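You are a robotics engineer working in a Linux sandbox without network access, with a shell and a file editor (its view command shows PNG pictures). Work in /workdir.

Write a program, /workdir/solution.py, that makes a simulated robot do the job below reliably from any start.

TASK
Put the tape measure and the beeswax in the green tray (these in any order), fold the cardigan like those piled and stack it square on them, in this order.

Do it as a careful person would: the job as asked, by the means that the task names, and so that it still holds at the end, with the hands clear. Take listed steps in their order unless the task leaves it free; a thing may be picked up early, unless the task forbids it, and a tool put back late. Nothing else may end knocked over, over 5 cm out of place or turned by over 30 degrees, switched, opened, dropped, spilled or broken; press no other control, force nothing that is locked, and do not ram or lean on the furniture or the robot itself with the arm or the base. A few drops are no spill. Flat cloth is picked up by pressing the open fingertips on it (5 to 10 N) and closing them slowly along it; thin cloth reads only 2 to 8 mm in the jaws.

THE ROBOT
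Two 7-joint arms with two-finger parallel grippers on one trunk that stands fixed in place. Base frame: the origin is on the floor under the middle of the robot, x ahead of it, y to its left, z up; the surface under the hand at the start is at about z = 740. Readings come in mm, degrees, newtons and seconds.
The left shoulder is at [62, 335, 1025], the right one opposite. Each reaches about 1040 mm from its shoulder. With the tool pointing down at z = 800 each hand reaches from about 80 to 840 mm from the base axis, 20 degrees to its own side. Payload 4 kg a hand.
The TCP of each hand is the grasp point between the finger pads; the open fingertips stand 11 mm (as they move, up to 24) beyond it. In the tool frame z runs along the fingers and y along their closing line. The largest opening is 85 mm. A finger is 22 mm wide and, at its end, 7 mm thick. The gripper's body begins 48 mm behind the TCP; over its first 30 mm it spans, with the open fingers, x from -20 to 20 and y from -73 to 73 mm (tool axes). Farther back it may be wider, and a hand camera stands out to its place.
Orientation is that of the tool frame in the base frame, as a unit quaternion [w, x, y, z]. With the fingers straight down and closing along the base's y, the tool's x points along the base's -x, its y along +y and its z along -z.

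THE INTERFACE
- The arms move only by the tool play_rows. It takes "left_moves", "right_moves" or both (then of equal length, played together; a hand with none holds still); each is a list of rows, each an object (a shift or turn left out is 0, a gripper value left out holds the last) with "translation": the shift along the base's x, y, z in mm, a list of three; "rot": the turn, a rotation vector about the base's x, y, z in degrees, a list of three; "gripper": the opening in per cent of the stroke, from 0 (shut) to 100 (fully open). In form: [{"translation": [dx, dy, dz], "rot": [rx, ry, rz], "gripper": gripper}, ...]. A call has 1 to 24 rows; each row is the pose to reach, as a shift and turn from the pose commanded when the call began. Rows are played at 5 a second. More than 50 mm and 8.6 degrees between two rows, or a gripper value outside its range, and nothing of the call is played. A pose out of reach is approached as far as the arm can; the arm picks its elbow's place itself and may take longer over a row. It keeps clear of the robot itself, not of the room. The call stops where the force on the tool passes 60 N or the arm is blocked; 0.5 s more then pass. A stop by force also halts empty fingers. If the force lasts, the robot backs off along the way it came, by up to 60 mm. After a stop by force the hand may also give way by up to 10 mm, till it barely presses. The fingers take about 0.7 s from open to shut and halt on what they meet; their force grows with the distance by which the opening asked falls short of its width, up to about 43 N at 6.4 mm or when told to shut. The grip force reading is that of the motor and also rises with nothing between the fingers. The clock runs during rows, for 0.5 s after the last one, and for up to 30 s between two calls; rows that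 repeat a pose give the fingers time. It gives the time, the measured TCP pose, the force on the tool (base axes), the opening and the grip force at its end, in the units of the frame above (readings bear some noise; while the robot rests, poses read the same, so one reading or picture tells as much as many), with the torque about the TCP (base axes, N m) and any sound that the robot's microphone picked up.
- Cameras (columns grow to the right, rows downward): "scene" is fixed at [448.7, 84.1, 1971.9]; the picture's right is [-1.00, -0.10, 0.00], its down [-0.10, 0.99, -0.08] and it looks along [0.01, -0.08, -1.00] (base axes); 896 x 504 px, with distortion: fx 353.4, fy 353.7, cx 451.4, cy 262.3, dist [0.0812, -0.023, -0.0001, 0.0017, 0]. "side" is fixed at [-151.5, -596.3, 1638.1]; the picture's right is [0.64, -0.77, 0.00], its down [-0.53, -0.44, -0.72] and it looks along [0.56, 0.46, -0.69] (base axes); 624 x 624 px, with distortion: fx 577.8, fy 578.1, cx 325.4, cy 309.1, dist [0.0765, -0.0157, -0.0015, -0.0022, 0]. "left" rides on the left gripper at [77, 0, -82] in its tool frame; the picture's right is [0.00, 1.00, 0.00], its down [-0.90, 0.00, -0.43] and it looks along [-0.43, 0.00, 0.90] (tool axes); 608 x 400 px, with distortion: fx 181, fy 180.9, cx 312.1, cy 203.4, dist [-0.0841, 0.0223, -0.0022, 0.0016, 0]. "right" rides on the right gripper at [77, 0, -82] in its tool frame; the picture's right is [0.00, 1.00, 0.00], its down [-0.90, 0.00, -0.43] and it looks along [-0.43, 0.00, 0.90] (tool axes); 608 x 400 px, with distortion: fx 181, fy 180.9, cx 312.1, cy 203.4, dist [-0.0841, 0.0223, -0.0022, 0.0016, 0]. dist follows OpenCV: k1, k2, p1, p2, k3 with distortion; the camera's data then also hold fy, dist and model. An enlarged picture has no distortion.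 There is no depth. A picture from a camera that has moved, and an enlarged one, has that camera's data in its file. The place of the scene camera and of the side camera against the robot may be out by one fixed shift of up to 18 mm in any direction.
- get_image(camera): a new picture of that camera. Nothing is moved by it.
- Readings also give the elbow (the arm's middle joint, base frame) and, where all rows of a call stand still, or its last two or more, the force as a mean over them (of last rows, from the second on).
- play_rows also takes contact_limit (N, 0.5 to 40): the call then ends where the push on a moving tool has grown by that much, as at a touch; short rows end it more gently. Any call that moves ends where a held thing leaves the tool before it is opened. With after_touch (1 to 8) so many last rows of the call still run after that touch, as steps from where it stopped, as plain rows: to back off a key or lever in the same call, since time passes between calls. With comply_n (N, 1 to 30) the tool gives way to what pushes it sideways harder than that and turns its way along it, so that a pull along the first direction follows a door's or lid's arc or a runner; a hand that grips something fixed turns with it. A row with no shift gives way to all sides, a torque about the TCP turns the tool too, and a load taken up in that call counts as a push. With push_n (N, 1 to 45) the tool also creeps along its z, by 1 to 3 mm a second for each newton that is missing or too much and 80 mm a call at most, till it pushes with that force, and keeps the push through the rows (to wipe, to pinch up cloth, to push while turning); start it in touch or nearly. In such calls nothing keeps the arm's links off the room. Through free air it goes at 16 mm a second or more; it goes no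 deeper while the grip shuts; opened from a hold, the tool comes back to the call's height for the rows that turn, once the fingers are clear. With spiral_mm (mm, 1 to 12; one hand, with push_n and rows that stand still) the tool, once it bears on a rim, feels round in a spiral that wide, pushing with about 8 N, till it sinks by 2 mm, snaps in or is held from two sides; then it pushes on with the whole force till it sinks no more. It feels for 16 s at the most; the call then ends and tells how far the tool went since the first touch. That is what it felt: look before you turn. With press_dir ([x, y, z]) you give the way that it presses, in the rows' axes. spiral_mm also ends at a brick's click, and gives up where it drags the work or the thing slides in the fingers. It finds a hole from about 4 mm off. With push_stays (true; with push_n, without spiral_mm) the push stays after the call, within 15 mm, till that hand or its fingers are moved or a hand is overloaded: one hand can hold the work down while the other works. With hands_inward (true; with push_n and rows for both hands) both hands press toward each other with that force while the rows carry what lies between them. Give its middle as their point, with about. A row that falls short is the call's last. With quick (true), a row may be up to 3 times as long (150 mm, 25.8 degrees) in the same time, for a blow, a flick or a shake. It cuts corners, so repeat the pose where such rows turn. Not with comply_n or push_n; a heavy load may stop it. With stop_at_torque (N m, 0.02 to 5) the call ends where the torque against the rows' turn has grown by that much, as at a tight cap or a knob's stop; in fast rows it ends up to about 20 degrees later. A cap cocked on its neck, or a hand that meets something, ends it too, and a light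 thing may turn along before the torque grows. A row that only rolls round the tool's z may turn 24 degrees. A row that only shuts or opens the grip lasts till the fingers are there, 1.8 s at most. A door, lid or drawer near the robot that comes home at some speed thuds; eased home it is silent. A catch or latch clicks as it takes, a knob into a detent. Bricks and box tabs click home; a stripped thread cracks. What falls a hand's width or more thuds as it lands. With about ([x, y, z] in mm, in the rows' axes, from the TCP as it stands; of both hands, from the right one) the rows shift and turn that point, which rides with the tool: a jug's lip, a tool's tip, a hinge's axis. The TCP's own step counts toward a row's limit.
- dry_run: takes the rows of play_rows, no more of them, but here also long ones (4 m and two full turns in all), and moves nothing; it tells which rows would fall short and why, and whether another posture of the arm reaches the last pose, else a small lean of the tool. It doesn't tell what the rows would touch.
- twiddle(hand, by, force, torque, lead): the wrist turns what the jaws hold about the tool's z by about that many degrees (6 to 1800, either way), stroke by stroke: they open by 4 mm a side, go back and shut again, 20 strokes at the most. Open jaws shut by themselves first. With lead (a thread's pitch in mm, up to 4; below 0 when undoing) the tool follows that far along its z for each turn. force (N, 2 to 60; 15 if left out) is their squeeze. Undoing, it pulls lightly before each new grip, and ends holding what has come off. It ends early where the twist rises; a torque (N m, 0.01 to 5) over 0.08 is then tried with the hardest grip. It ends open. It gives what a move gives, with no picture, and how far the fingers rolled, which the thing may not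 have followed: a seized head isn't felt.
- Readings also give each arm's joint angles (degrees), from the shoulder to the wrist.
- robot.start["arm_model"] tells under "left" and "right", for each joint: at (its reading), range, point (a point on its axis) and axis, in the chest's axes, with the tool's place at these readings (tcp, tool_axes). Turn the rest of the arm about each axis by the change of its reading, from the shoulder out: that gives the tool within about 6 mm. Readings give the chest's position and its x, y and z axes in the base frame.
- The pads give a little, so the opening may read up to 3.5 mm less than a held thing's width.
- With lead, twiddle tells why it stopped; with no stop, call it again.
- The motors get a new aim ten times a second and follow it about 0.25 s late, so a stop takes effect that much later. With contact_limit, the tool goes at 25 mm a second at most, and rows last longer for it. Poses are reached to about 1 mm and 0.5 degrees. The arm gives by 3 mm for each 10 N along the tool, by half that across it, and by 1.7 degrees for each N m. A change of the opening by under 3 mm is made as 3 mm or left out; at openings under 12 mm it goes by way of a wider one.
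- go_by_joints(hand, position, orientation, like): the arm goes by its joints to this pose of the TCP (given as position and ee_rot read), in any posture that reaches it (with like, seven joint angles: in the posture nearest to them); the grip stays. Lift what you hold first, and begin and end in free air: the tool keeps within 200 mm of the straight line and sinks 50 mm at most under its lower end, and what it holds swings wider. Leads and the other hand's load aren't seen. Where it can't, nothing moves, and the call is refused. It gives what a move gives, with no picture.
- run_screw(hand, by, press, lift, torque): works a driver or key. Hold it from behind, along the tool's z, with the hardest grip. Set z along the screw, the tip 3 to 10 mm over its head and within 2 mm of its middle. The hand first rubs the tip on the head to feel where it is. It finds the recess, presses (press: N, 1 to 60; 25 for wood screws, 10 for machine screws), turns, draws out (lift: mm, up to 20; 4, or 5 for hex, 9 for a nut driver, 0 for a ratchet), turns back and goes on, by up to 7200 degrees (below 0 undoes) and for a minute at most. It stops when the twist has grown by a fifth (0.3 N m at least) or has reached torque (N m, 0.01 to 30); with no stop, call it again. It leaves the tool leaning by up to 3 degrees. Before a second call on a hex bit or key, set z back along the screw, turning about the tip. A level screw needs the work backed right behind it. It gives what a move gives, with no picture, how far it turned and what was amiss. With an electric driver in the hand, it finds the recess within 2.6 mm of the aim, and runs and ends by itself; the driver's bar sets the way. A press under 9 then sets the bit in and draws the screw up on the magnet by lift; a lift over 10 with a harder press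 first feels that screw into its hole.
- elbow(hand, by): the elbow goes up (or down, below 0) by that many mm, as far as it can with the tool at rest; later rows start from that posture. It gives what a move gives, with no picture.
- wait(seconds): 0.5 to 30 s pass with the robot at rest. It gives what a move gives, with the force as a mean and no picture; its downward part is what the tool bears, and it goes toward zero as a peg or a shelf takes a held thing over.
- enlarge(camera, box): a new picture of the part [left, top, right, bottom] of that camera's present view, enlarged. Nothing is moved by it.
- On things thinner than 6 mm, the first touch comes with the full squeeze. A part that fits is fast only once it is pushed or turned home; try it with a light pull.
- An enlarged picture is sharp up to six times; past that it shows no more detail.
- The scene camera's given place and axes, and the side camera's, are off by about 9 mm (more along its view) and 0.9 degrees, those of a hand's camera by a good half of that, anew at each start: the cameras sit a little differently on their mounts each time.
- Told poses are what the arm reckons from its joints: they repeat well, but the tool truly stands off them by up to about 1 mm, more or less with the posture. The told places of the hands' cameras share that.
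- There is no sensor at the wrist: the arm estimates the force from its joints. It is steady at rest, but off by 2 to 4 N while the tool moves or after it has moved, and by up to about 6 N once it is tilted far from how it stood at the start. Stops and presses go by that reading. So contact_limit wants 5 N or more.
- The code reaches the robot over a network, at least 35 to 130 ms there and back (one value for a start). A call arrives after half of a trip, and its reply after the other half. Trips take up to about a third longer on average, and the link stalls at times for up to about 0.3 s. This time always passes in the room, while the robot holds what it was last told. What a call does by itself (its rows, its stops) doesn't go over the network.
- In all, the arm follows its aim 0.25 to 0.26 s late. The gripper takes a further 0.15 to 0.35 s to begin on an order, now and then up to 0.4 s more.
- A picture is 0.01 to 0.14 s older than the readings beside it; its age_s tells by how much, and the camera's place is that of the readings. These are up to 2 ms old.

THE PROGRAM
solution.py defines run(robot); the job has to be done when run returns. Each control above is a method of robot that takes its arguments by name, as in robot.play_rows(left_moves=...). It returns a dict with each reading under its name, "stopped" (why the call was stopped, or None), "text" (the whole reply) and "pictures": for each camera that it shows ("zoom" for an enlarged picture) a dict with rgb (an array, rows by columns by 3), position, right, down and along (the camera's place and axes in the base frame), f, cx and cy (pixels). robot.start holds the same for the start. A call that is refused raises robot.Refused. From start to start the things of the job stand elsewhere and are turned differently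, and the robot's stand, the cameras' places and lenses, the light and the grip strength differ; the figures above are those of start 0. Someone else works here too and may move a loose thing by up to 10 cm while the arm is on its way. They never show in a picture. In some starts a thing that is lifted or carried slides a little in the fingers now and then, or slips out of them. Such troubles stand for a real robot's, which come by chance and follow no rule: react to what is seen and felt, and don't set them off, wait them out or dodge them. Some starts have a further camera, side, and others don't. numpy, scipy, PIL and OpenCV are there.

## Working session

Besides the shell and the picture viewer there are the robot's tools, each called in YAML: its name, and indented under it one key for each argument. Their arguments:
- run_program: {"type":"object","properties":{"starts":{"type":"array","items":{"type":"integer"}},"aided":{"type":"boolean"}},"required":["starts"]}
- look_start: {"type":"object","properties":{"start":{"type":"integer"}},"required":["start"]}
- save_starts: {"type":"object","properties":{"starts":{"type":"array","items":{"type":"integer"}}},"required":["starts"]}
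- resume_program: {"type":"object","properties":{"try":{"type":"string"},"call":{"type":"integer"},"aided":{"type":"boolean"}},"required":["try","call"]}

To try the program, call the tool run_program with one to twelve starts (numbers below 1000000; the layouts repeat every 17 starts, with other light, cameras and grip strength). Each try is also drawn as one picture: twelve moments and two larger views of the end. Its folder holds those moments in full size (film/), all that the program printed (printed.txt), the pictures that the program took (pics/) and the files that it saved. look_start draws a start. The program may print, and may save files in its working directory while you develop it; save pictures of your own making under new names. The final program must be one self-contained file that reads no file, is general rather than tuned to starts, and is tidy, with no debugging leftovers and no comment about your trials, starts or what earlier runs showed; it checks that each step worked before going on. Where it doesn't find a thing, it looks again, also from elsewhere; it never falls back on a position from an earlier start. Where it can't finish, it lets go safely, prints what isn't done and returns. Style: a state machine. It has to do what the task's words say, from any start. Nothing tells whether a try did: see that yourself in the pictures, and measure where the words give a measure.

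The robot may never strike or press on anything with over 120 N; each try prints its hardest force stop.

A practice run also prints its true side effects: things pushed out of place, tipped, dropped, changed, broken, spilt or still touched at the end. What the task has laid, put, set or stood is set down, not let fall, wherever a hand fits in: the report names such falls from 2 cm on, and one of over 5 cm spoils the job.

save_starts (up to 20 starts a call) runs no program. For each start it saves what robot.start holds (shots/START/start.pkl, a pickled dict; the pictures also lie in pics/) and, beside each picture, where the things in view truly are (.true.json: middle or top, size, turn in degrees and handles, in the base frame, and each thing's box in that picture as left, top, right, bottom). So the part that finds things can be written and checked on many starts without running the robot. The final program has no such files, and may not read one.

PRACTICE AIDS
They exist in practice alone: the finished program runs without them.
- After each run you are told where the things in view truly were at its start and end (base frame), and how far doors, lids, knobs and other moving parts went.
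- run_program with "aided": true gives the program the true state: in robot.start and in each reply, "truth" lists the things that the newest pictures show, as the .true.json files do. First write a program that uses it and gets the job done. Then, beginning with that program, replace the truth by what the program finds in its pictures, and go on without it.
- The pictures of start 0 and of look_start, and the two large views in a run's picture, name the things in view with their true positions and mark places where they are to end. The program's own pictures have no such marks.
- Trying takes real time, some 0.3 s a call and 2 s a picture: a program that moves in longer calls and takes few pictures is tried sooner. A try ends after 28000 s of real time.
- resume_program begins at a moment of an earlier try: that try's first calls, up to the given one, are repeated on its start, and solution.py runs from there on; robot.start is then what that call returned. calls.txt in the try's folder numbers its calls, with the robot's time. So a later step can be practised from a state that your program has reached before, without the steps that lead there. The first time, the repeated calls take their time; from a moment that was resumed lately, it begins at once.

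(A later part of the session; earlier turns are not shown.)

View /workdir/tmp/a.png

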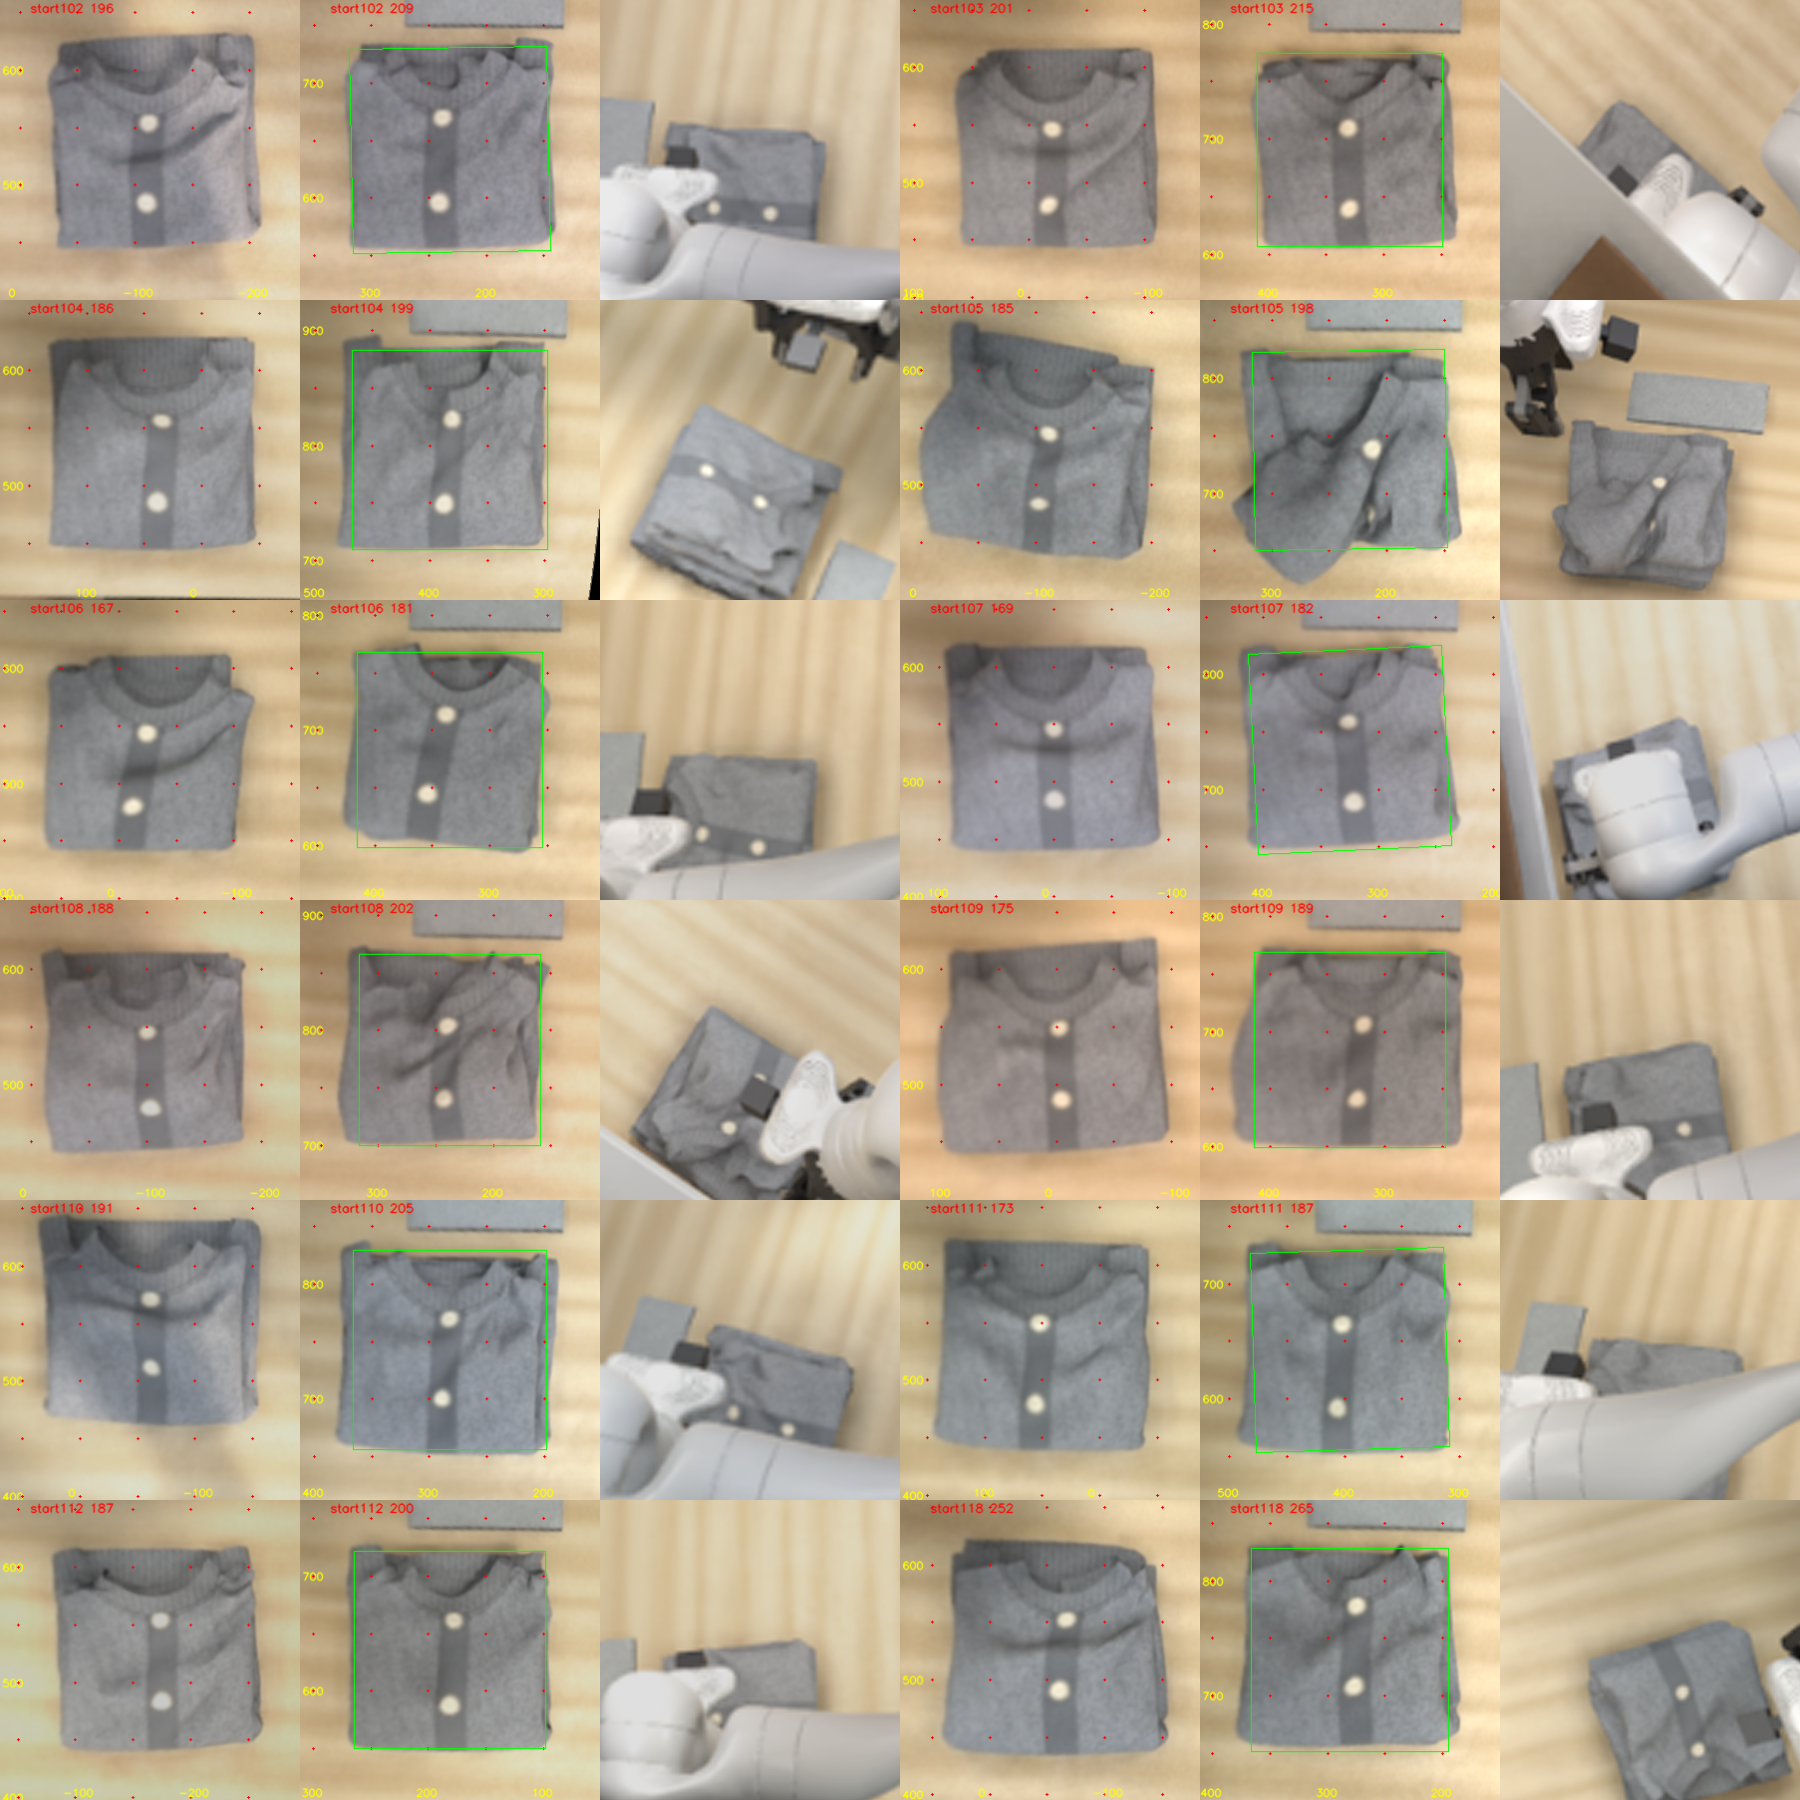

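```bash
cd /workdir && wc -l src/*.py && cat src/d_job.py
```

```text
  250 src/a_base.py
  243 src/b_eyes.py
  123 src/c_cloth.py
  453 src/d_job.py
 1069 total
# ---------------------------------------------------------------- the job

Thing = namedtuple("Thing", "name colour width least_area most_area")
THINGS = (Thing("tape measure", "orange", 52, 1500, 4200), Thing("beeswax", "yellow", 42, 750, 2800))
CLOTH = TABLE + 4  # the level of cloth that lies flat
COLLAR_X = 412.0  # where the collar has to lie for the hands to reach every fold
SHOULDER_V = 140.0  # how far from the cardigan's middle its shoulders are held
HALF_WIDTH = 84.0  # of the cardigan with its sides folded in
TOP_BUTTON = 28.0  # how far ahead of the folded cardigan's middle its top button lies
BUTTON_GAP = 68.0
TRAY = (49.0, 74.0)  # half its width and half its length, inside
TRIES = 6  # failures in a row after which a step is given up


class Job:
    """A state machine: each state is a method that does one step and returns the next state."""

    def __init__(self, robot):
        self.robot, self.arms = robot, Arms(robot)
        self.eyes = Eyes(self.arms)
        self.loose, self.tries = list(THINGS), Counter()
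        self.folded = self.on_pile = self.stacked = False
        self.middle = np.array([550.0, 0.0, 0.0])  # of the cardigan as it was found
        self.length = 0.0  # of the open cardigan
        self.pile = self.tray = None
        self.free_end = 1  # of the tray
        self.frame = None  # of the cardigan while it is folded
        self.packet = None  # the folded cardigan's length and where the hands take it
        self.goal = None  # the frame of the pile's top
        self.sides = list(HANDS)  # that are still to be folded in

    def work(self, state):
        failures = 0
        while state and failures < TRIES:
            try:
                state, failures = state(), 0
            except (Trouble, self.robot.Refused) as trouble:
                print(f"{state.__name__}: {trouble}")
                failures += 1
                self.let_go()
        for thing in self.loose:
            print(f"Not done: the {thing.name} is not in the tray.")
        if not self.folded:
            print("Not done: the cardigan is not folded.")
        if not self.stacked:
            print("Not done: the cardigan is not stacked square on the pile.")

    def let_go(self):
        """Lowers what the hands hold until it rests, opens them and takes them clear."""
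        arms = self.arms

        def lower():
            busy = [hand for hand in HANDS if arms.gripping(hand)]
            if busy:
                arms.move({hand: [arms.lowered(hand, 100)] for hand in busy})
                arms.move({hand: [arms.lowered(hand, 5)] for hand in busy}, contact_limit=8)

        def open_jaws():
            arms.grip({hand: min(arms.width(hand) + 22, STROKE) for hand in HANDS})

        for step in (lower, open_jaws, arms.stand_by):
            try:
                step()
            except (Trouble, self.robot.Refused) as trouble:
                print(f"let_go: {trouble}")

    def count_try(self, step, most):
        self.tries[step] += 1
        if self.tries[step] > most:
            raise Trouble(f"{step} keeps going wrong")

    # ---- finding things

    def hand_for(self, place):
        return "left" if place[1] > self.middle[1] else "right"

    def search(self, name, find, z, side, last_seen=None):
        """Looks where a thing was last seen, then all over the table, beginning on one side."""
        places = [] if last_seen is None else [last_seen]
        places += [self.middle + [ahead, side * aside, 0] for aside in (320, 0, -320)
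                   for ahead in (30, -130, 170)]
        for place in places:
            found = find(self.eyes.look(self.hand_for(place), place, z, height=240, radius=340))
            if found is not None:
                return found
        raise Trouble(f"the {name} is nowhere to be seen")

    def survey(self):
        """Finds the cardigan and the pile, and by the buttons how the cameras sit on the hands."""
        self.arms.stand_by()
        row = self.search("cardigan", lambda view: view.row(4, 9), CLOTH, -1, self.middle)
        self.middle = at(row.mean(0), 0)
        posts = ((30, 230), (90, 110), (165, 230), (90, 260))
        views = [(hand, self.eyes.look(hand, self.middle, CLOTH, yaw, height))
                 for hand in ("right", "left") for yaw, height in posts]
        self.eyes.calibrate(views, row)
        self.eyes.edge = self.eyes.shoot("left", self.middle, TABLE, 330).table_edge(self.middle)
        self.pile = at(self.search("pile", self.pile_buttons, TABLE + 50, 1).mean(0), TABLE + 50)
        return self.put_away

    def pile_buttons(self, view):
        spots = view.buttons()
        row = button_row(spots[np.abs(spots[:, 1] - self.middle[1]) > 170])
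        return row if len(row) == 2 else None

    def measure_pile(self):
        """The frame of the pile; two views of its buttons give the level of its top."""
        place = self.search("pile", self.pile_buttons, self.pile[2], 1, self.pile).mean(0)
        rays = []
        for shift in (-100, 15):
            view = self.eyes.look(self.hand_for(place), at(place, 0) + shift * X, self.pile[2],
                                  height=210, radius=260)
            row = self.pile_buttons(view)
            if row is None:
                raise Trouble("the pile's buttons are not in view")
            rays.append((view.camera.place, at(row.mean(0), view.z)))
        self.pile = meeting_point(rays)
        view = View(view.camera, self.pile[2] - 10, self.pile, 220, self.eyes.edge)
        frame, length, width = rectangle(view.cloth(self.pile, 40))
        if not (140 < length < 230 and 140 < width < 230):
            raise Trouble("the pile's outline is not clear")
        return frame

    # ---- the tape measure and the beeswax

    def put_away(self):
        """Looks whether the next loose thing is in the tray, and puts it there if it is not."""
        thing, side = self.loose[0], -np.sign(self.pile[1] - self.middle[1])
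        self.tray = self.search("tray", View.tray, TABLE + 24, side, self.tray and self.tray.origin)
        hand = self.hand_for(self.tray.origin)
        view = self.eyes.look(hand, self.tray.origin, TABLE + 12, height=240, radius=340)
        if self.draw_off_tray(hand, view):
            return self.put_away
        place = view.thing(thing)
        if place is None:
            place = self.search(thing.name, lambda view: view.thing(thing), TABLE + 12, side)
        u, v = self.tray.local(place)
        if max(abs(u) - TRAY[0], abs(v) - TRAY[1]) + thing.width / 2 > 10:
            self.count_try(f"putting the {thing.name} away", 8)
            self.set_down(hand, thing, self.pick_up(hand, thing, place))
            return self.put_away
        self.loose.pop(0)
        self.free_end = -1 if v > 0 else 1
        if self.loose:
            return self.put_away
        return None if self.stacked else self.turn_over

    def draw_off_tray(self, hand, view):
        """Draws a sleeve that lies over the tray back to the cardigan; tells whether one did."""
        u, v = self.tray.local(view.grid)
        outside = np.maximum(np.abs(u) - TRAY[0], np.abs(v) - TRAY[1])
        for cloth in view.blobs("grey", 15):
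            near = cloth & (np.abs(outside - 60) < 10)
            if view.area(cloth & (outside < 0)) > 200 and view.area(near) > 400:
                self.count_try("drawing the sleeve off the tray", 3)
                place = at(view.grid[near].mean(0), 0)
                fold_over(self.arms, hand, place, place + 140 * unit(self.middle - place),
                          (SIDE[hand] * 135,) * 2, 60, 40, 0)
                return True
        return False

    def pick_up(self, hand, thing, place):
        """Grips a thing where the fingers have room, and tells the yaw of the grip."""
        arms, opening = self.arms, thing.width + 26
        for _ in range(3):
            view = self.eyes.look(hand, place, TABLE + 12, height=100, radius=200)
            guess, place = place, view.thing(thing)
            if place is None:
                raise Trouble(f"the {thing.name} has gone from its place")
            if np.linalg.norm(place - guess) < 30:
                break
        free = view.colour("wood") | (view.grid[..., 0] < self.eyes.edge + 5)

        def hindrance(yaw):
            spots = [place + way * (opening / 2 + out) * level(yaw + 90) + aside * level(yaw)
                     for way in (-1, 1) for out in (-2, 6, 14) for aside in (-12, 0, 12)]
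            return 1 - view.sample(free, spots).mean() + abs(abs(yaw) - 90) / 400

        yaw = min(SIDE[hand] * np.arange(15, 181, 15), key=hindrance)
        grasp = at(place, TABLE + 6)
        rot = level_reach(hand, grasp, upright(yaw))
        arms.move({hand: [Way(grasp - 40 * rot.apply(Z), rot, opening)]})
        if arms.move({hand: [Way(grasp, rot)]}, contact_limit=12):
            raise Trouble(f"the fingers met something on their way round the {thing.name}")
        arms.grip({hand: 0})
        arms.move({hand: [arms.shifted(hand, 36 * Z)]})
        if abs(arms.width(hand) - thing.width) > 10:
            raise Trouble(f"the {thing.name} is not in the fingers")
        return yaw

    def set_down(self, hand, thing, yaw):
        """Carries the held thing just over the rim and sets it in the free end of the tray."""
        arms, held = self.arms, self.arms.width(hand)
        rot = about(Z, SIDE[hand] * 90 + self.tray.heading - yaw) * arms.rot(hand)
        spot = self.tray.point(0, self.free_end * 36, arms.tip(hand)[2])
        arms.move({hand: [Way(self.tray.point(-105, SIDE[hand] * 40, spot[2]), rot)]}, step=35)
        view = self.eyes.shoot(hand, spot, TABLE + 12, 200)
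        ring = [spot + (thing.width / 2 + 4) * level(angle) for angle in range(0, 360, 15)]
        if view.sample(view.seen & ~view.colour("green"), ring).mean() > 0.2:
            raise Trouble("the place in the tray is not free")
        arms.move({hand: [Way(spot, rot), Way(spot - 12 * Z, rot)]}, step=30)
        if arms.width(hand) < held - 10:
            raise Trouble(f"the {thing.name} slipped out of the fingers")
        arms.move({hand: [Way(spot - 36 * Z, rot)]}, contact_limit=6)
        arms.grip({hand: held + 10})
        arms.move({hand: [arms.shifted(hand, 70 * Z)]})

    # ---- the cardigan

    def open_cardigan(self, middle):
        """The points of the open cardigan, from one view of each side."""
        return np.vstack([self.eyes.look(hand, middle + SIDE[hand] * 50 * Y, CLOTH).cloth(middle, 12)
                          for hand in ("right", "left")])

    def lay_anew(self, frame, points, facing, goal):
        """Lifts the cardigan by its shoulders and lays it out with its collar at goal.

        With its collar along the frame's u (facing 1) it is turned over on the way.
        """
        u, v = frame.local(points)
        self.length = max(self.length, np.ptp(extent(u, v, 0, 60)))
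        hold = Hold(self.arms, facing, 24)
        edges = {hand: (facing * extent(facing * u, v, SIDE[hand] * SHOULDER_V, 1.5)[1],
                        SIDE[hand] * SHOULDER_V) for hand in HANDS}
        grip = hold.take(frame, edges, 34, 23)
        turns, pitches = {1: ((120, 170, 180), (20, 40, 35)), -1: ((60, 10, 0), (0, 0, 0))}[facing]
        hold.go(grip, [(-15 * facing, 44, 0, 0), (-60 * facing, 210, 80, pitches[0])], 35)
        hem, top = self.length + 13, self.length - 35
        hold.go(goal, [(hem, top, 90, pitches[1])] * 7, 35)
        hold.go(goal, [(hem - 45, top - 45, 90, pitches[1]),
                       (hem - 200, top - 195, turns[0], pitches[1]),
                       (73, 35, turns[1], pitches[2]), (45, 14, turns[2], pitches[2])], 28)
        hold.release()

    def turn_over(self):
        """Lays the cardigan on its face with its collar near, after a quarter turn if need be."""
        if self.frame and self.eyes.look("right", self.middle, CLOTH).row(3, 9) is None:
            return self.check_lay
        row = self.search("cardigan", lambda view: view.row(4, 9), CLOTH, -1, self.middle)
        frame = Frame(row.mean(0), heading_of(row[-1] - row[0]))
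        points = self.open_cardigan(frame.origin)
        u, v = frame.local(points)
        ends = [np.mean([extent(u, v, side * aside, 8) for side in (-1, 1)], 0) for aside in (48, 110)]
        collar = wrap(frame.heading + (0 if (ends[0] - ends[1]).sum() > 0 else 180))
        between = (self.pile[1] + self.tray.origin[1]) / 2
        if abs(collar) > 115:
            self.count_try("turning the cardigan round", 2)
            self.middle = np.array([max(self.eyes.edge + 210, 560), between, 0])
            hem = np.sign(wrap(collar + 180)) * 90 if abs(collar) < 150 else np.sign(between) * 90
            self.lay_anew(Frame(frame.origin, wrap(collar + 180)), points, -1,
                          Frame(self.middle - 183 * level(hem), hem))
            self.arms.stand_by()
            return self.turn_over
        self.frame = Frame((max(COLLAR_X, self.eyes.edge + 26), between), 0)
        self.lay_anew(Frame(frame.origin, collar), points, 1, self.frame)
        return self.check_lay

    def check_lay(self):
        """Looks whether the cardigan lies flat with its collar out, and lays it again if not."""
        self.arms.stand_by()
        points = self.open_cardigan(self.frame.point(180, 0))
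        u, v = self.frame.local(points)
        missing = self.length - min(np.ptp(extent(u, v, aside, 35)) for aside in (50, -50))
        tips = points[[np.argmin(np.where(np.abs(v - aside) < 35, u, np.inf)) for aside in (50, -50)]]
        ahead, apart = np.abs(tips[0] - tips[1])
        if missing < 32 and ahead < 16 and 62 < apart < 115:
            self.frame = Frame(tips.mean(0), 0)
        elif missing > 45 or not self.tries["laying the cardigan out"]:
            self.count_try("laying the cardigan out", 2)
            self.lay_anew(self.frame, points, -1, self.frame)
            return self.check_lay
        return self.fold_sides

    def outline(self, hand, aside):
        """The points of the cardigan on its face, in its frame."""
        middle = self.frame.point(180, 0)
        return self.frame.local(
            self.eyes.look(hand, middle + SIDE[hand] * aside * Y, CLOTH).cloth(middle, 12))

    def fold_sides(self):
        """Makes the next fold that a side needs: the sleeve, the shoulder, then the lower part."""
        hand = self.sides[0]
        u, v = self.outline(hand, 50)
        v = SIDE[hand] * v
        if extent(v, u, 300, 65)[1] > (168 if self.folds(hand, "sleeve") else 162):
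            self.fold_sleeve(hand, u, v)
        elif extent(v, u, 110, 50)[1] > HALF_WIDTH + 33:
            self.fold_shoulder(hand, u, v)
        elif v[u > 200].max() > HALF_WIDTH + 12 + 3 * self.folds(hand, "side"):
            self.fold_lower_part(hand, u, v)
        else:
            self.sides.pop(0)
        return self.fold_sides if self.sides else self.fold_in_half

    def folds(self, hand, part):
        return self.tries[f"folding the {hand} {part}"]

    def fold(self, hand, part, place, target, yaws, **how):
        """Lays a part over from place to target, both with v counted toward the hand's side."""
        self.count_try(f"folding the {hand} {part}", 5)
        ends = [self.frame.point(along, SIDE[hand] * aside) for along, aside in (place, target)]
        fold_over(self.arms, hand, *ends, SIDE[hand] * np.array(yaws), **how)

    def fold_sleeve(self, hand, u, v):
        """Lays the cuff behind the collar; an elbow that lies under the body is drawn out first."""
        cuff = (v > 150) & (u >= max(u[v > 160].max() - 25, 235))
        place = (u[cuff].max() - 11, max(v[cuff].mean(), v[cuff].max() - 24))
        untouched = not self.folds(hand, "sleeve") + self.folds(hand, "elbow")
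        if untouched and min(extent(v, u, along, 5)[1] for along in (230, 280)) < 182:
            self.fold(hand, "elbow", place, (335, 212), (90, 90), height=8, opening=34, leave=0)
        else:
            self.fold(hand, "sleeve", place, (68, 40), (90, 148), height=100, opening=34, leave=-30)

    def fold_shoulder(self, hand, u, v):
        """Folds the shoulder in with its sleeve; a cuff that lies beyond it is taken back first."""
        def too_wide():
            view = self.eyes.shoot(hand, self.frame.point(160, 0), TABLE + 14, 240)
            along, aside = self.frame.local(view.grid[view.colour("wood")])
            aside = SIDE[hand] * aside[(np.abs(along - 160) < 25) & (SIDE[hand] * aside > 50)]
            return min(2 * (np.sort(aside)[30] - HALF_WIDTH), 35) if len(aside) > 100 else 0

        stray, edge = u < 0.43 * np.maximum(v - 48, 0) - 24, extent(v, u, 112, 8)[1]
        if stray.sum() > 20 and not self.folds(hand, "cuff"):
            along = max(u[stray].min() + 11, self.eyes.edge - self.frame.origin[0] + 8)
            self.fold(hand, "cuff", (along, v[stray].mean()), (75, 40), (180, 180),
                      height=50, opening=34, leave=-30)
        else:
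            self.fold(hand, "shoulder", (112, edge - 17), (106, 2 * HALF_WIDTH + 25 - edge),
                      (180, 180), height=0.32 * edge, opening=42, leave=50, further=too_wide)

    def fold_lower_part(self, hand, u, v):
        """Folds the side in where it is widest, a little farther each time that it springs back."""
        lower, earlier = u > 200, self.folds(hand, "side")
        along = min(u[lower & (v > v[lower].max() - 3)].mean(), 328)
        edge = extent(v, u, along, 6)[1]
        self.fold(hand, "side", (along, edge - 4 - 3 * earlier),
                  (along + 10, 143 - 0.75 * edge - 8 * earlier), (180, 180),
                  height=45, opening=36, leave=50)

    def fold_in_half(self):
        """Draws the folded strip nearer by its shoulders and lays them on its hem."""
        u, v = self.outline("right", 0)
        right, left = extent(v, u, 35, 15)
        asides = {hand: (left + right) / 2 + SIDE[hand] * max((left - right) / 2 - 15, 60)
                  for hand in HANDS}
        edges = {hand: (extent(u, v, aside + SIDE[hand] * 6, 3)[0], aside)
                 for hand, aside in asides.items()}
        length = extent(u, v, 0, 40)[1]
        hem = self.frame.point(length, np.mean(extent(v, u, length - 35, 20)))
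        hold = Hold(self.arms, -1, 10, 22)
        grip = hold.take(self.frame, edges, 42, 35, -5)
        grip = Frame(grip.origin, heading_of(hem - grip.origin))
        span, drag = grip.local(hem)[0], hem[0] - 610
        hold.go(grip, [(-20, 20, 0, 0)])
        hold.half_span += 5
        start = Frame(grip.point(-drag, 0), grip.heading)
        hold.go(start, [(along * span, max(height * span, 22), 180 * along, pitch)
                        for along, height, pitch in ((0, 0, 0), (0.1, 0.15, 0), (0.25, 0.28, 0),
                                                     (0.42, 0.46, 5), (0.6, 0.46, 10))])
        views = [self.eyes.shoot(hand, start.point(span, 0), CLOTH, 150) for hand in HANDS]
        u, v = start.local(np.vstack([view.cloth(start.point(span - 10, 0)) for view in views]))
        hem = extent(u, v, 0, 30)[1]
        drift = np.clip(np.mean(extent(v, u, hem - 35, 20)), -25, 25)
        left, right = (extent(u, v, drift + SIDE[hand] * 48, 6)[1] for hand in HANDS)
        end = (left + right) / 2 - 37
        hold.lead += np.clip((left - right) / 2, -6, 6)
        start = Frame(start.origin, start.heading + heading_of((end, drift)))
        hold.go(start, [(end - 0.2 * span, 0.26 * span, 144, 25),
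                        (end - 0.07 * span, 0.15 * span, 167, 35), (end, 18, 180, 35)], 25)
        hold.release()
        self.frame = Frame(start.point(hem - 88, 0), start.heading)
        self.folded = True
        return self.stack

    def stack(self):
        """Takes the folded cardigan from the table and lays it on the pile."""
        if self.on_pile:
            return self.check_stack
        self.goal = self.measure_pile()
        view = self.eyes.look("left", self.frame.origin, TABLE + 10, height=200, radius=200)
        points = view.cloth(self.frame.origin, 12)
        if not len(view.buttons()):
            raise Trouble("the cardigan's buttons are not on top")
        hem = self.frame.point(88, 0)
        self.frame, length, _ = rectangle(points)
        u, v = self.frame.local(points)
        middle = np.clip(self.frame.local(hem)[1], -12, 12)
        self.packet = length, {hand: (extent(u, v, middle + SIDE[hand] * 65, 8)[1],
                                      middle + SIDE[hand] * 64) for hand in HANDS}
        hold, grip = self.lift_packet(TABLE)
        ahead = [grip.point(20, aside) for aside in range(-70, 71, 10)]
        views = [self.eyes.shoot(hand, grip.origin, CLOTH, 240) for hand in HANDS]
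        if max(view.sample(view.colour("grey"), ahead).sum() for view in views) > 2:
            hold.go(grip, [(-5, 35, 0, 0), (6, 12, 0, 0)])
            hold.release()
            self.tries["taking the hem"] += 1
            raise Trouble("the hem is not in both hands")
        self.lay_packet(hold, grip, self.goal)
        return self.check_stack

    def lift_packet(self, floor):
        """Takes all layers at the collar end, the outer fingers low, and lifts them a little."""
        hold, rise = Hold(self.arms, 1, 4, 22), floor - TABLE
        more = 5 * min(self.tries["taking the hem"], 2)
        grip = hold.take(self.frame, self.packet[1], 61 + more, 53 + more, -10 - more, floor)
        hold.half_span += 3
        hold.go(grip, [(-10, rise + 40, 0, 0), (-42, rise + 72, 0, 0)])
        return hold, grip

    def lay_packet(self, hold, grip, goal):
        """Carries the packet hanging, sets its fold down on the pile and draws the rest out flat.

        The pinched edge is let go a little over the pile, where it has room to uncurl.
        """
        hold.go(grip, [(-90, hold.station[2] - TABLE + up, 0, 0) for up in (73, 148)])
        ahead, aside = self.frame.local(grip.origin)
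        near, rise = -self.packet[0] / 2, self.pile[2] - TABLE
        hang, path = rise + ahead - near, Frame(goal.point(0, aside), goal.heading)
        left, right = hold.leans(path, ahead, rise + 35)  # a leant hand draws its side farther
        ahead, hold.lead = ahead - 6 * (left + right), hold.lead + 6 * (right - left)
        hold.go(path, [(near + 5, hang + 30, 0, 0)] * 2, 35)
        hold.go(path, [(near + 13, hang, 0, 0), (near + 66, hang - 55, 0, 0),
                       (ahead - 18, rise + 48, 0, 0), (ahead, rise + 35, 0, 0)], 20)
        self.frame, self.on_pile = goal, True
        hold.release()

    def check_stack(self):
        """Looks whether the packet lies square on the pile, and lays it again if it overhangs."""
        view = self.eyes.look("left", self.goal.origin, self.pile[2] + 18, height=240, radius=240)
        along, aside = self.goal.local(view.buttons())
        on_top = (np.abs(along) < 85) & (np.abs(aside) < 50)
        if not on_top.any():
            raise Trouble("the cardigan's buttons are not on top")
        top, aside = along[on_top].max(), aside[on_top]
        if len(aside) == 1 and top < 0:
            top += BUTTON_GAP
        u, v = self.goal.local(view.cloth(self.goal.origin, 12))
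        right, left = extent(v, u, -25, 85)
        miss = np.array([top - TOP_BUTTON, left + right])
        if np.abs(miss).max() > 34:
            self.count_try("stacking", 2)
            goal = Frame(self.frame.point(*-miss), self.goal.heading)
            self.lay_packet(*self.lift_packet(self.pile[2]), goal)
            return self.check_stack
        if max(left, -right, -u.min()) > 117 or np.abs(aside).max() > 25:
            raise Trouble("the cardigan does not lie neatly on the pile")
        self.stacked, self.loose = True, list(THINGS)
        return self.put_away


def run(robot):
    job = Job(robot)
    job.work(job.survey)
```

```bash
cd /workdir && cat src/a_base.py src/c_cloth.py
```

```text
"""Puts the tape measure and the beeswax in the tray, folds the cardigan and stacks it on the pile.

Everything is found with the two hand cameras. The cardigan is laid on its face, its sleeves and
sides are folded in, its collar half is folded over the hem half, and both hands lay the packet on
the pile. Lengths are in mm and angles in degrees, in the base frame.
"""
from collections import Counter, namedtuple

import cv2
import numpy as np
from scipy import ndimage
from scipy.optimize import least_squares
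from scipy.spatial.transform import Rotation as Rot

TABLE = 740.0
HANDS = ("left", "right")
SIDE = {"left": 1, "right": -1}
OTHER = {"left": "right", "right": "left"}
SHOULDER = {hand: np.array([62.0, 335.0 * SIDE[hand], 1025.0]) for hand in HANDS}
X, Y, Z = np.eye(3)
STROKE = 85.0  # the jaws' widest opening
TIP = 22.0  # from the TCP to the fingertips; all places of a hand are those of its tips
WRIST = 332.0  # from the fingertips back to the middle of the wrist
NEAR, FAR = 268.0, 705.0  # how near to the shoulder and how far from it the wrist can be
HELD = 0.9  # jaws that read more than this have cloth between them
SAFE = 1.8  # from this on, enough of it to lift it by
FIRM = 2.25  # and from this on, more than its top layer

Way = namedtuple("Way", "tip rot opening", defaults=(None,))


class Trouble(Exception):
    """A step did not work."""


# ---------------------------------------------------------------- geometry

def unit(vector):
    return np.asarray(vector, float) / max(np.linalg.norm(vector), 1e-9)


def at(place, z):
    return np.array([place[0], place[1], z], float)


def level(heading):
    """The level unit vector at this angle from the base's x."""
    return np.array([np.cos(np.radians(heading)), np.sin(np.radians(heading)), 0.0])


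def heading_of(vector):
    return float(np.degrees(np.arctan2(vector[1], vector[0])))


def wrap(angle, period=360.0):
    return (angle + period / 2) % period - period / 2


def about(axis, angle):
    return Rot.from_rotvec(np.radians(angle) * unit(axis))


def upright(yaw):
    """Fingers straight down, closing along yaw + 90, with the camera toward yaw + 180."""
    return about(Z, yaw) * about(Y, 180)


def leaning(direction, angle):
    """The turn that swings the fingers from straight down toward a level direction."""
    return about(np.cross(-Z, direction), angle)


def lean_and_yaw(hand, rot):
    """Splits an orientation into a lean and a yaw, counted the way this wrist can turn."""
    fingers = rot.apply(Z)
    lean = unit(np.cross(-Z, fingers)) * np.arccos(np.clip(-fingers[2], -1, 1))
    yaw = heading_of(-(Rot.from_rotvec(-lean) * rot).apply(X))
    return lean, 120 * SIDE[hand] + wrap(yaw - 120 * SIDE[hand])


def within_reach(hand, tip, rot, margin=0.0):
    """The orientation nearest to rot that keeps the wrist within the arm's reach."""
    back, home = -rot.apply(Z), SHOULDER[hand] - tip
    gap = np.linalg.norm(home)
    limits = [np.arccos(np.clip((gap ** 2 + WRIST ** 2 - span ** 2) / (2 * gap * WRIST), -1, 1))
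              for span in (NEAR + margin, FAR - margin)]
    angle = np.arccos(np.clip(back @ home / gap, -1, 1))
    return about(np.cross(home, back), np.degrees(np.clip(angle, *limits) - angle)) * rot


def level_reach(hand, tip, rot):
    """Leans about the closing line as far as the reach needs, so the fingertips stay level."""
    def cost(lean):
        leant = about(rot.apply(Y), lean) * rot
        rest = (within_reach(hand, tip, leant, 8) * leant.inv()).magnitude()
        return abs(lean) + 5 * np.degrees(rest)

    lean = min(range(-30, 31, 2), key=cost)
    return within_reach(hand, tip, about(rot.apply(Y), lean) * rot)


class Frame:
    """A place and a heading on the table: u runs ahead, v to the left."""

    def __init__(self, origin, heading):
        self.origin, self.heading = at(origin, 0), heading
        self.u, self.v = level(heading), level(heading + 90)

    def point(self, u, v, z=TABLE):
        return self.origin + u * self.u + v * self.v + z * Z

    def local(self, points):
        shifted = np.asarray(points, float)[..., :2] - self.origin[:2]
        return shifted @ self.u[:2], shifted @ self.v[:2]


def extent(along, across, middle, half_width):
    """The least and the greatest value of along, in the band where across is near middle."""
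    band = along[np.abs(across - middle) <= half_width]
    if len(band) < 4:
        raise Trouble("there is no cloth where it should be")
    return band.min(), band.max()


# ---------------------------------------------------------------- the arms

class Arms:
    """Moves the hands by the places of their fingertips."""

    def __init__(self, robot):
        self.robot, self.reading = robot, robot.start

    def rot(self, hand):
        w, x, y, z = self.reading[hand + "_ee_rot"]
        return Rot.from_quat([x, y, z, w])

    def tip(self, hand):
        return np.array(self.reading[hand + "_position"]) + self.rot(hand).apply(TIP * Z)

    def width(self, hand):
        return self.reading[hand + "_gripper_width"]

    def gripping(self, hand):
        return self.width(hand) > HELD and self.reading[hand + "_grip_force"] > 2

    def shifted(self, hand, shift, opening=None):
        return Way(self.tip(hand) + shift, self.rot(hand), opening)

    def lowered(self, hand, height):
        return self.shifted(hand, min(TABLE + height - self.tip(hand)[2], 0) * Z)

    def move(self, ways, step=46.0, **options):
        """Goes through each hand's list of ways; tells whether a touch ended the move."""
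        for _ in range(2):
            rows = self._rows(ways, step)
            count = len(next(iter(rows.values())))
            for part in np.array_split(np.arange(count), -(-count // 24)):
                if self._play({hand: [rows[hand][i] for i in part] for hand in rows}, **options):
                    return True
            ways = {hand: rows[hand][-1:] for hand in rows}
            short = [hand for hand in ways if not self._reached(hand, ways[hand][0])]
            if not short:
                return False
        raise Trouble(f"the {short[0]} hand fell short of {ways[short[0]][0].tip.round()}")

    def stand_by(self):
        """Takes each hand up and to its own side, in a posture that is far from the joints' ends."""
        lifts = {hand: np.clip(TABLE + 180 - self.tip(hand)[2], 0, 180) * Z for hand in HANDS}
        self._play({hand: [self.shifted(hand, k * lift) for k in (0.25, 0.5, 0.75, 1)]
                    for hand, lift in lifts.items()})
        for hand in HANDS:
            x, y, z, w = upright(SIDE[hand] * 90).as_quat().tolist()
            self.reading = self.robot.go_by_joints(
                hand=hand, position=[450.0, SIDE[hand] * 320.0, TABLE + 260],
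                orientation=[w, x, y, z], like=[0, 25, 0, 90, 0, 65, 90])

    def grip(self, openings):
        self._play({hand: [self.shifted(hand, 0, opening)] for hand, opening in openings.items()})

    def pinch(self, inward, opening):
        """Presses the open fingertips on cloth and shuts them, the outer toward the inner one."""
        shut = [0, 0, 1 / 6, 2 / 6, 3 / 6, 4 / 6, 5 / 6, 1, 1, 1]
        idle = [-self.rot(hand).apply(Z) @ self.reading[hand + "_wrist_force"] for hand in inward]
        self._play({hand: [self.shifted(hand, 0.42 * opening * k * way, opening * (1 - k))
                           for k in shut] for hand, way in inward.items()},
                   push_n=7.5 + float(np.clip(max(idle), 0, 6)))

    def unpinch(self, outward, opening):
        """A pinch in reverse, which spreads the gathered cloth again."""
        self._play({hand: [self.shifted(hand, 0.42 * opening * k * way, opening * k)
                           for k in (0.2, 0.4, 0.6, 0.8, 1, 1)] for hand, way in outward.items()})

    def _reached(self, hand, way):
        turn = np.degrees((way.rot * self.rot(hand).inv()).magnitude())
        return np.linalg.norm(way.tip - self.tip(hand)) <= 25 and turn <= 12

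    def _rows(self, ways, step):
        rows = {hand: [Way(self.tip(hand), self.rot(hand))] for hand in ways}
        begins = {hand: rows[hand][0] for hand in ways}
        for ends in zip(*ways.values()):
            ends = dict(zip(ways, ends))
            count = max(1, *(int(np.ceil(np.linalg.norm(ends[hand].tip - begins[hand].tip) / step))
                             for hand in ways))
            while True:
                leg = {hand: self._leg(hand, begins[hand], ends[hand], count) for hand in ways}
                over = max(self._stride([rows[hand][-1]] + leg[hand]) for hand in ways)
                if over <= 1:
                    break
                if count > 200:
                    raise Trouble("no smooth way was found for the arm")
                count = max(count + 1, int(count * over))
            for hand in ways:
                rows[hand] += leg[hand]
            begins = ends
        return {hand: rows[hand][1:] for hand in ways}

    @staticmethod
    def _leg(hand, begin, end, count):
        (lean0, yaw0), (lean1, yaw1) = lean_and_yaw(hand, begin.rot), lean_and_yaw(hand, end.rot)
        leg = []
        for k in np.arange(1, count + 1) / count:
            tip = begin.tip + k * (end.tip - begin.tip)
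            rot = Rot.from_rotvec(lean0 + k * (lean1 - lean0)) * upright(yaw0 + k * (yaw1 - yaw0))
            leg.append(Way(tip, within_reach(hand, tip, rot), end.opening))
        return leg

    @staticmethod
    def _stride(rows):
        """The longest step between these rows, as a share of what a row may have."""
        rots = Rot.concatenate([row.rot for row in rows])
        places = np.array([row.tip for row in rows]) - rots.apply(TIP * Z)
        return max(np.linalg.norm(np.diff(places, axis=0), axis=1).max() / 48.5,
                   np.degrees((rots[1:] * rots[:-1].inv()).magnitude()).max() / 8.3)

    def _play(self, rows, **options):
        for hand, ways in rows.items():
            place, back = np.array(self.reading[hand + "_position"]), self.rot(hand).inv()
            options[hand + "_moves"] = moves = []
            for way in ways:
                moves.append({"translation": (way.tip - way.rot.apply(TIP * Z) - place).tolist(),
                              "rot": np.degrees((way.rot * back).as_rotvec()).tolist()})
                if way.opening is not None:
                    moves[-1]["gripper"] = float(np.clip(100 * way.opening / STROKE, 0, 100))
        self.reading = self.robot.play_rows(**options)
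        stopped = self.reading["stopped"]
        if stopped and "contact_limit" not in options:
            raise Trouble(f"the arm was stopped: {stopped}")
        return bool(stopped)


# ---------------------------------------------------------------- handling cloth

def fold_over(arms, hand, place, target, yaws, height, opening, leave, further=lambda: 0):
    """One hand pinches the cloth at place and lays it over to target, along an arc.

    Before it lets go, it draws the cloth on by as much as further() then asks for. The open
    fingers then slide out of the fold sideways, by leave away from their camera.
    """
    place, target = at(place, TABLE + 8), at(target, TABLE + 16)
    back, closing = unit(at(place - target, 0)), level(yaws[0] + 90)
    first = level_reach(hand, place, upright(yaws[0]))
    last = leaning(back, 15) * level_reach(hand, target, upright(yaws[1]))
    across = first.apply(X)
    place += np.clip(60 * across[2], -9, 9) * at(across, 0)  # a leant fingertip bears on its corner
    outward = np.sign(closing @ back) * closing
    for deeper in (0, 8, 16):
        if deeper:
            arms.unpinch({hand: outward}, opening)
        spot = place - deeper * back
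        arms.move({hand: [Way(spot + 66 * Z, first, opening), Way(spot, first)]})
        arms.pinch({hand: -outward}, opening)
        if arms.width(hand) >= SAFE:
            break
    else:
        raise Trouble("the pinch caught no cloth")
    target += deeper * back
    start, turn = arms.tip(hand), (last * first.inv()).as_rotvec()
    count = int(6 + np.linalg.norm(target - start) / 45)
    arms.move({hand: [Way(start + (target - start) * (1 - np.cos(np.pi * k)) / 2
                          + height * np.sin(np.pi * k) * Z, Rot.from_rotvec(k * turn) * first)
                      for k in np.arange(1, count + 1) / count]})
    more = further() if arms.gripping(hand) else 0
    if more > 5:
        arms.move({hand: [Way(target - k * more * back + up * Z, last)
                          for k, up in ((0.1, 16), (0.9, 16), (1, 0))]})
    arms.grip({hand: 25})
    arms.move({hand: [arms.shifted(hand, k * leave * level(yaws[1]) + up * Z - 10 * back)
                      for k, up in ((0.1, 20), (1, 70))]})


class Hold:
    """Both hands on one edge of the cloth, their cameras inward and their wrists leant apart.

    The edge faces along a frame's u (facing 1) or against it (facing -1) and falls back to both
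    sides by slope. A station is the point between the hands, their heading, how far the edge has
    been turned over, and how much of that turn the fingers have made with it.
    """

    def __init__(self, arms, facing, slope, lean=20):
        self.arms, self.facing, self.slope, self.lean = arms, facing, facing * slope, lean
        self.station = self.opening = None
        self.half_span = self.lead = None  # how far left and how far out the left hand holds

    def rot(self, hand, heading, turn, pitch):
        side = SIDE[hand]
        rest = about(level(side * self.slope), -side * self.lean) * upright(side * (90 + self.slope))
        return (about(Z, heading) * about(Y, -self.facing * turn)
                * about(level(side * self.slope + 90), self.facing * (turn - pitch)) * rest)

    def outward(self, hand, heading):
        return self.facing * level(heading + SIDE[hand] * self.slope)

    def leans(self, frame, u, height):
        """The part of each hand's direction that the reach turns along a frame, at a station."""
        return [within_reach(hand, frame.point(u, SIDE[hand] * self.half_span, TABLE + height),
                             self.rot(hand, frame.heading, 0, 0)).apply(Z) @ frame.u for hand in HANDS]

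    def take(self, frame, edges, opening, inside, pitch=0, floor=TABLE):
        """Pinches at each hand's (u, v) of the edge, with the inner finger that far inside."""
        outward = {hand: self.outward(hand, frame.heading) for hand in HANDS}
        for deeper in (0, 5, 10):
            if deeper:
                self.arms.unpinch(outward, opening)
            ways = {}
            for hand, out in outward.items():
                place = frame.point(*edges[hand], floor + 12) + (opening / 2 - inside - deeper) * out
                rot = level_reach(hand, place, self.rot(hand, frame.heading, 0, pitch))
                ways[hand] = [Way(place + 90 * Z + 30 * SIDE[hand] * frame.v, rot, opening),
                              Way(place + 20 * Z, rot), Way(place, rot)]
            self.arms.move(ways)
            self.arms.pinch({hand: -out for hand, out in outward.items()}, opening)
            outward = {hand: out for hand, out in outward.items() if self.arms.width(hand) < FIRM}
            if not outward:
                break
        if min(self.arms.width(hand) for hand in HANDS) < SAFE:
            raise Trouble("the pinch caught no cloth")
        left, right = (self.arms.tip(hand) for hand in HANDS)
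        self.half_span, self.lead = np.array([frame.v, self.facing * frame.u]) @ (left - right) / 2
        self.station, self.opening = np.array([*(left + right) / 2, frame.heading, 0, pitch]), opening
        return Frame(self.station[:3], frame.heading)

    def go(self, frame, stations, step=30):
        """Goes through stations given in a frame as (u, height over the table, turn, pitch)."""
        ways = {hand: [] for hand in HANDS}
        for u, height, turn, pitch in stations:
            station = np.array([*frame.point(u, 0, TABLE + height), frame.heading, turn, pitch])
            parts = int(abs(station[3] - self.station[3]) // 15) + 1
            for x, y, z, *angles in np.linspace(self.station, station, parts + 1)[1:]:
                turned = about(Z, angles[0]) * about(Y, -self.facing * angles[1])
                left = turned.apply([self.facing * self.lead, self.half_span, 0])
                for hand in HANDS:
                    ways[hand].append(Way([x, y, z] + SIDE[hand] * left, self.rot(hand, *angles)))
            self.station = station
        self.arms.move(ways, step)
        if min(self.arms.width(hand) for hand in HANDS) < HELD:
            raise Trouble("the cloth slipped out of the fingers")

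    def release(self):
        """Lets go of the edge as it lies, turned over or not, and lifts the hands off it."""
        frame = Frame(self.station[:3], self.station[3])
        back = -30 * self.facing * frame.u
        if self.station[4] > 90:
            self.arms.grip({hand: 21 for hand in HANDS})
            clear = back + 12 * Z
        else:
            self.arms.unpinch({hand: self.outward(hand, frame.heading) for hand in HANDS},
                              self.opening)
            clear = 40 * Z
        self.arms.move({hand: [self.arms.shifted(hand, shift + SIDE[hand] * aside * frame.v)
                               for shift, aside in ((clear, 8), (back + 90 * Z, 35))]
                        for hand in HANDS})
```

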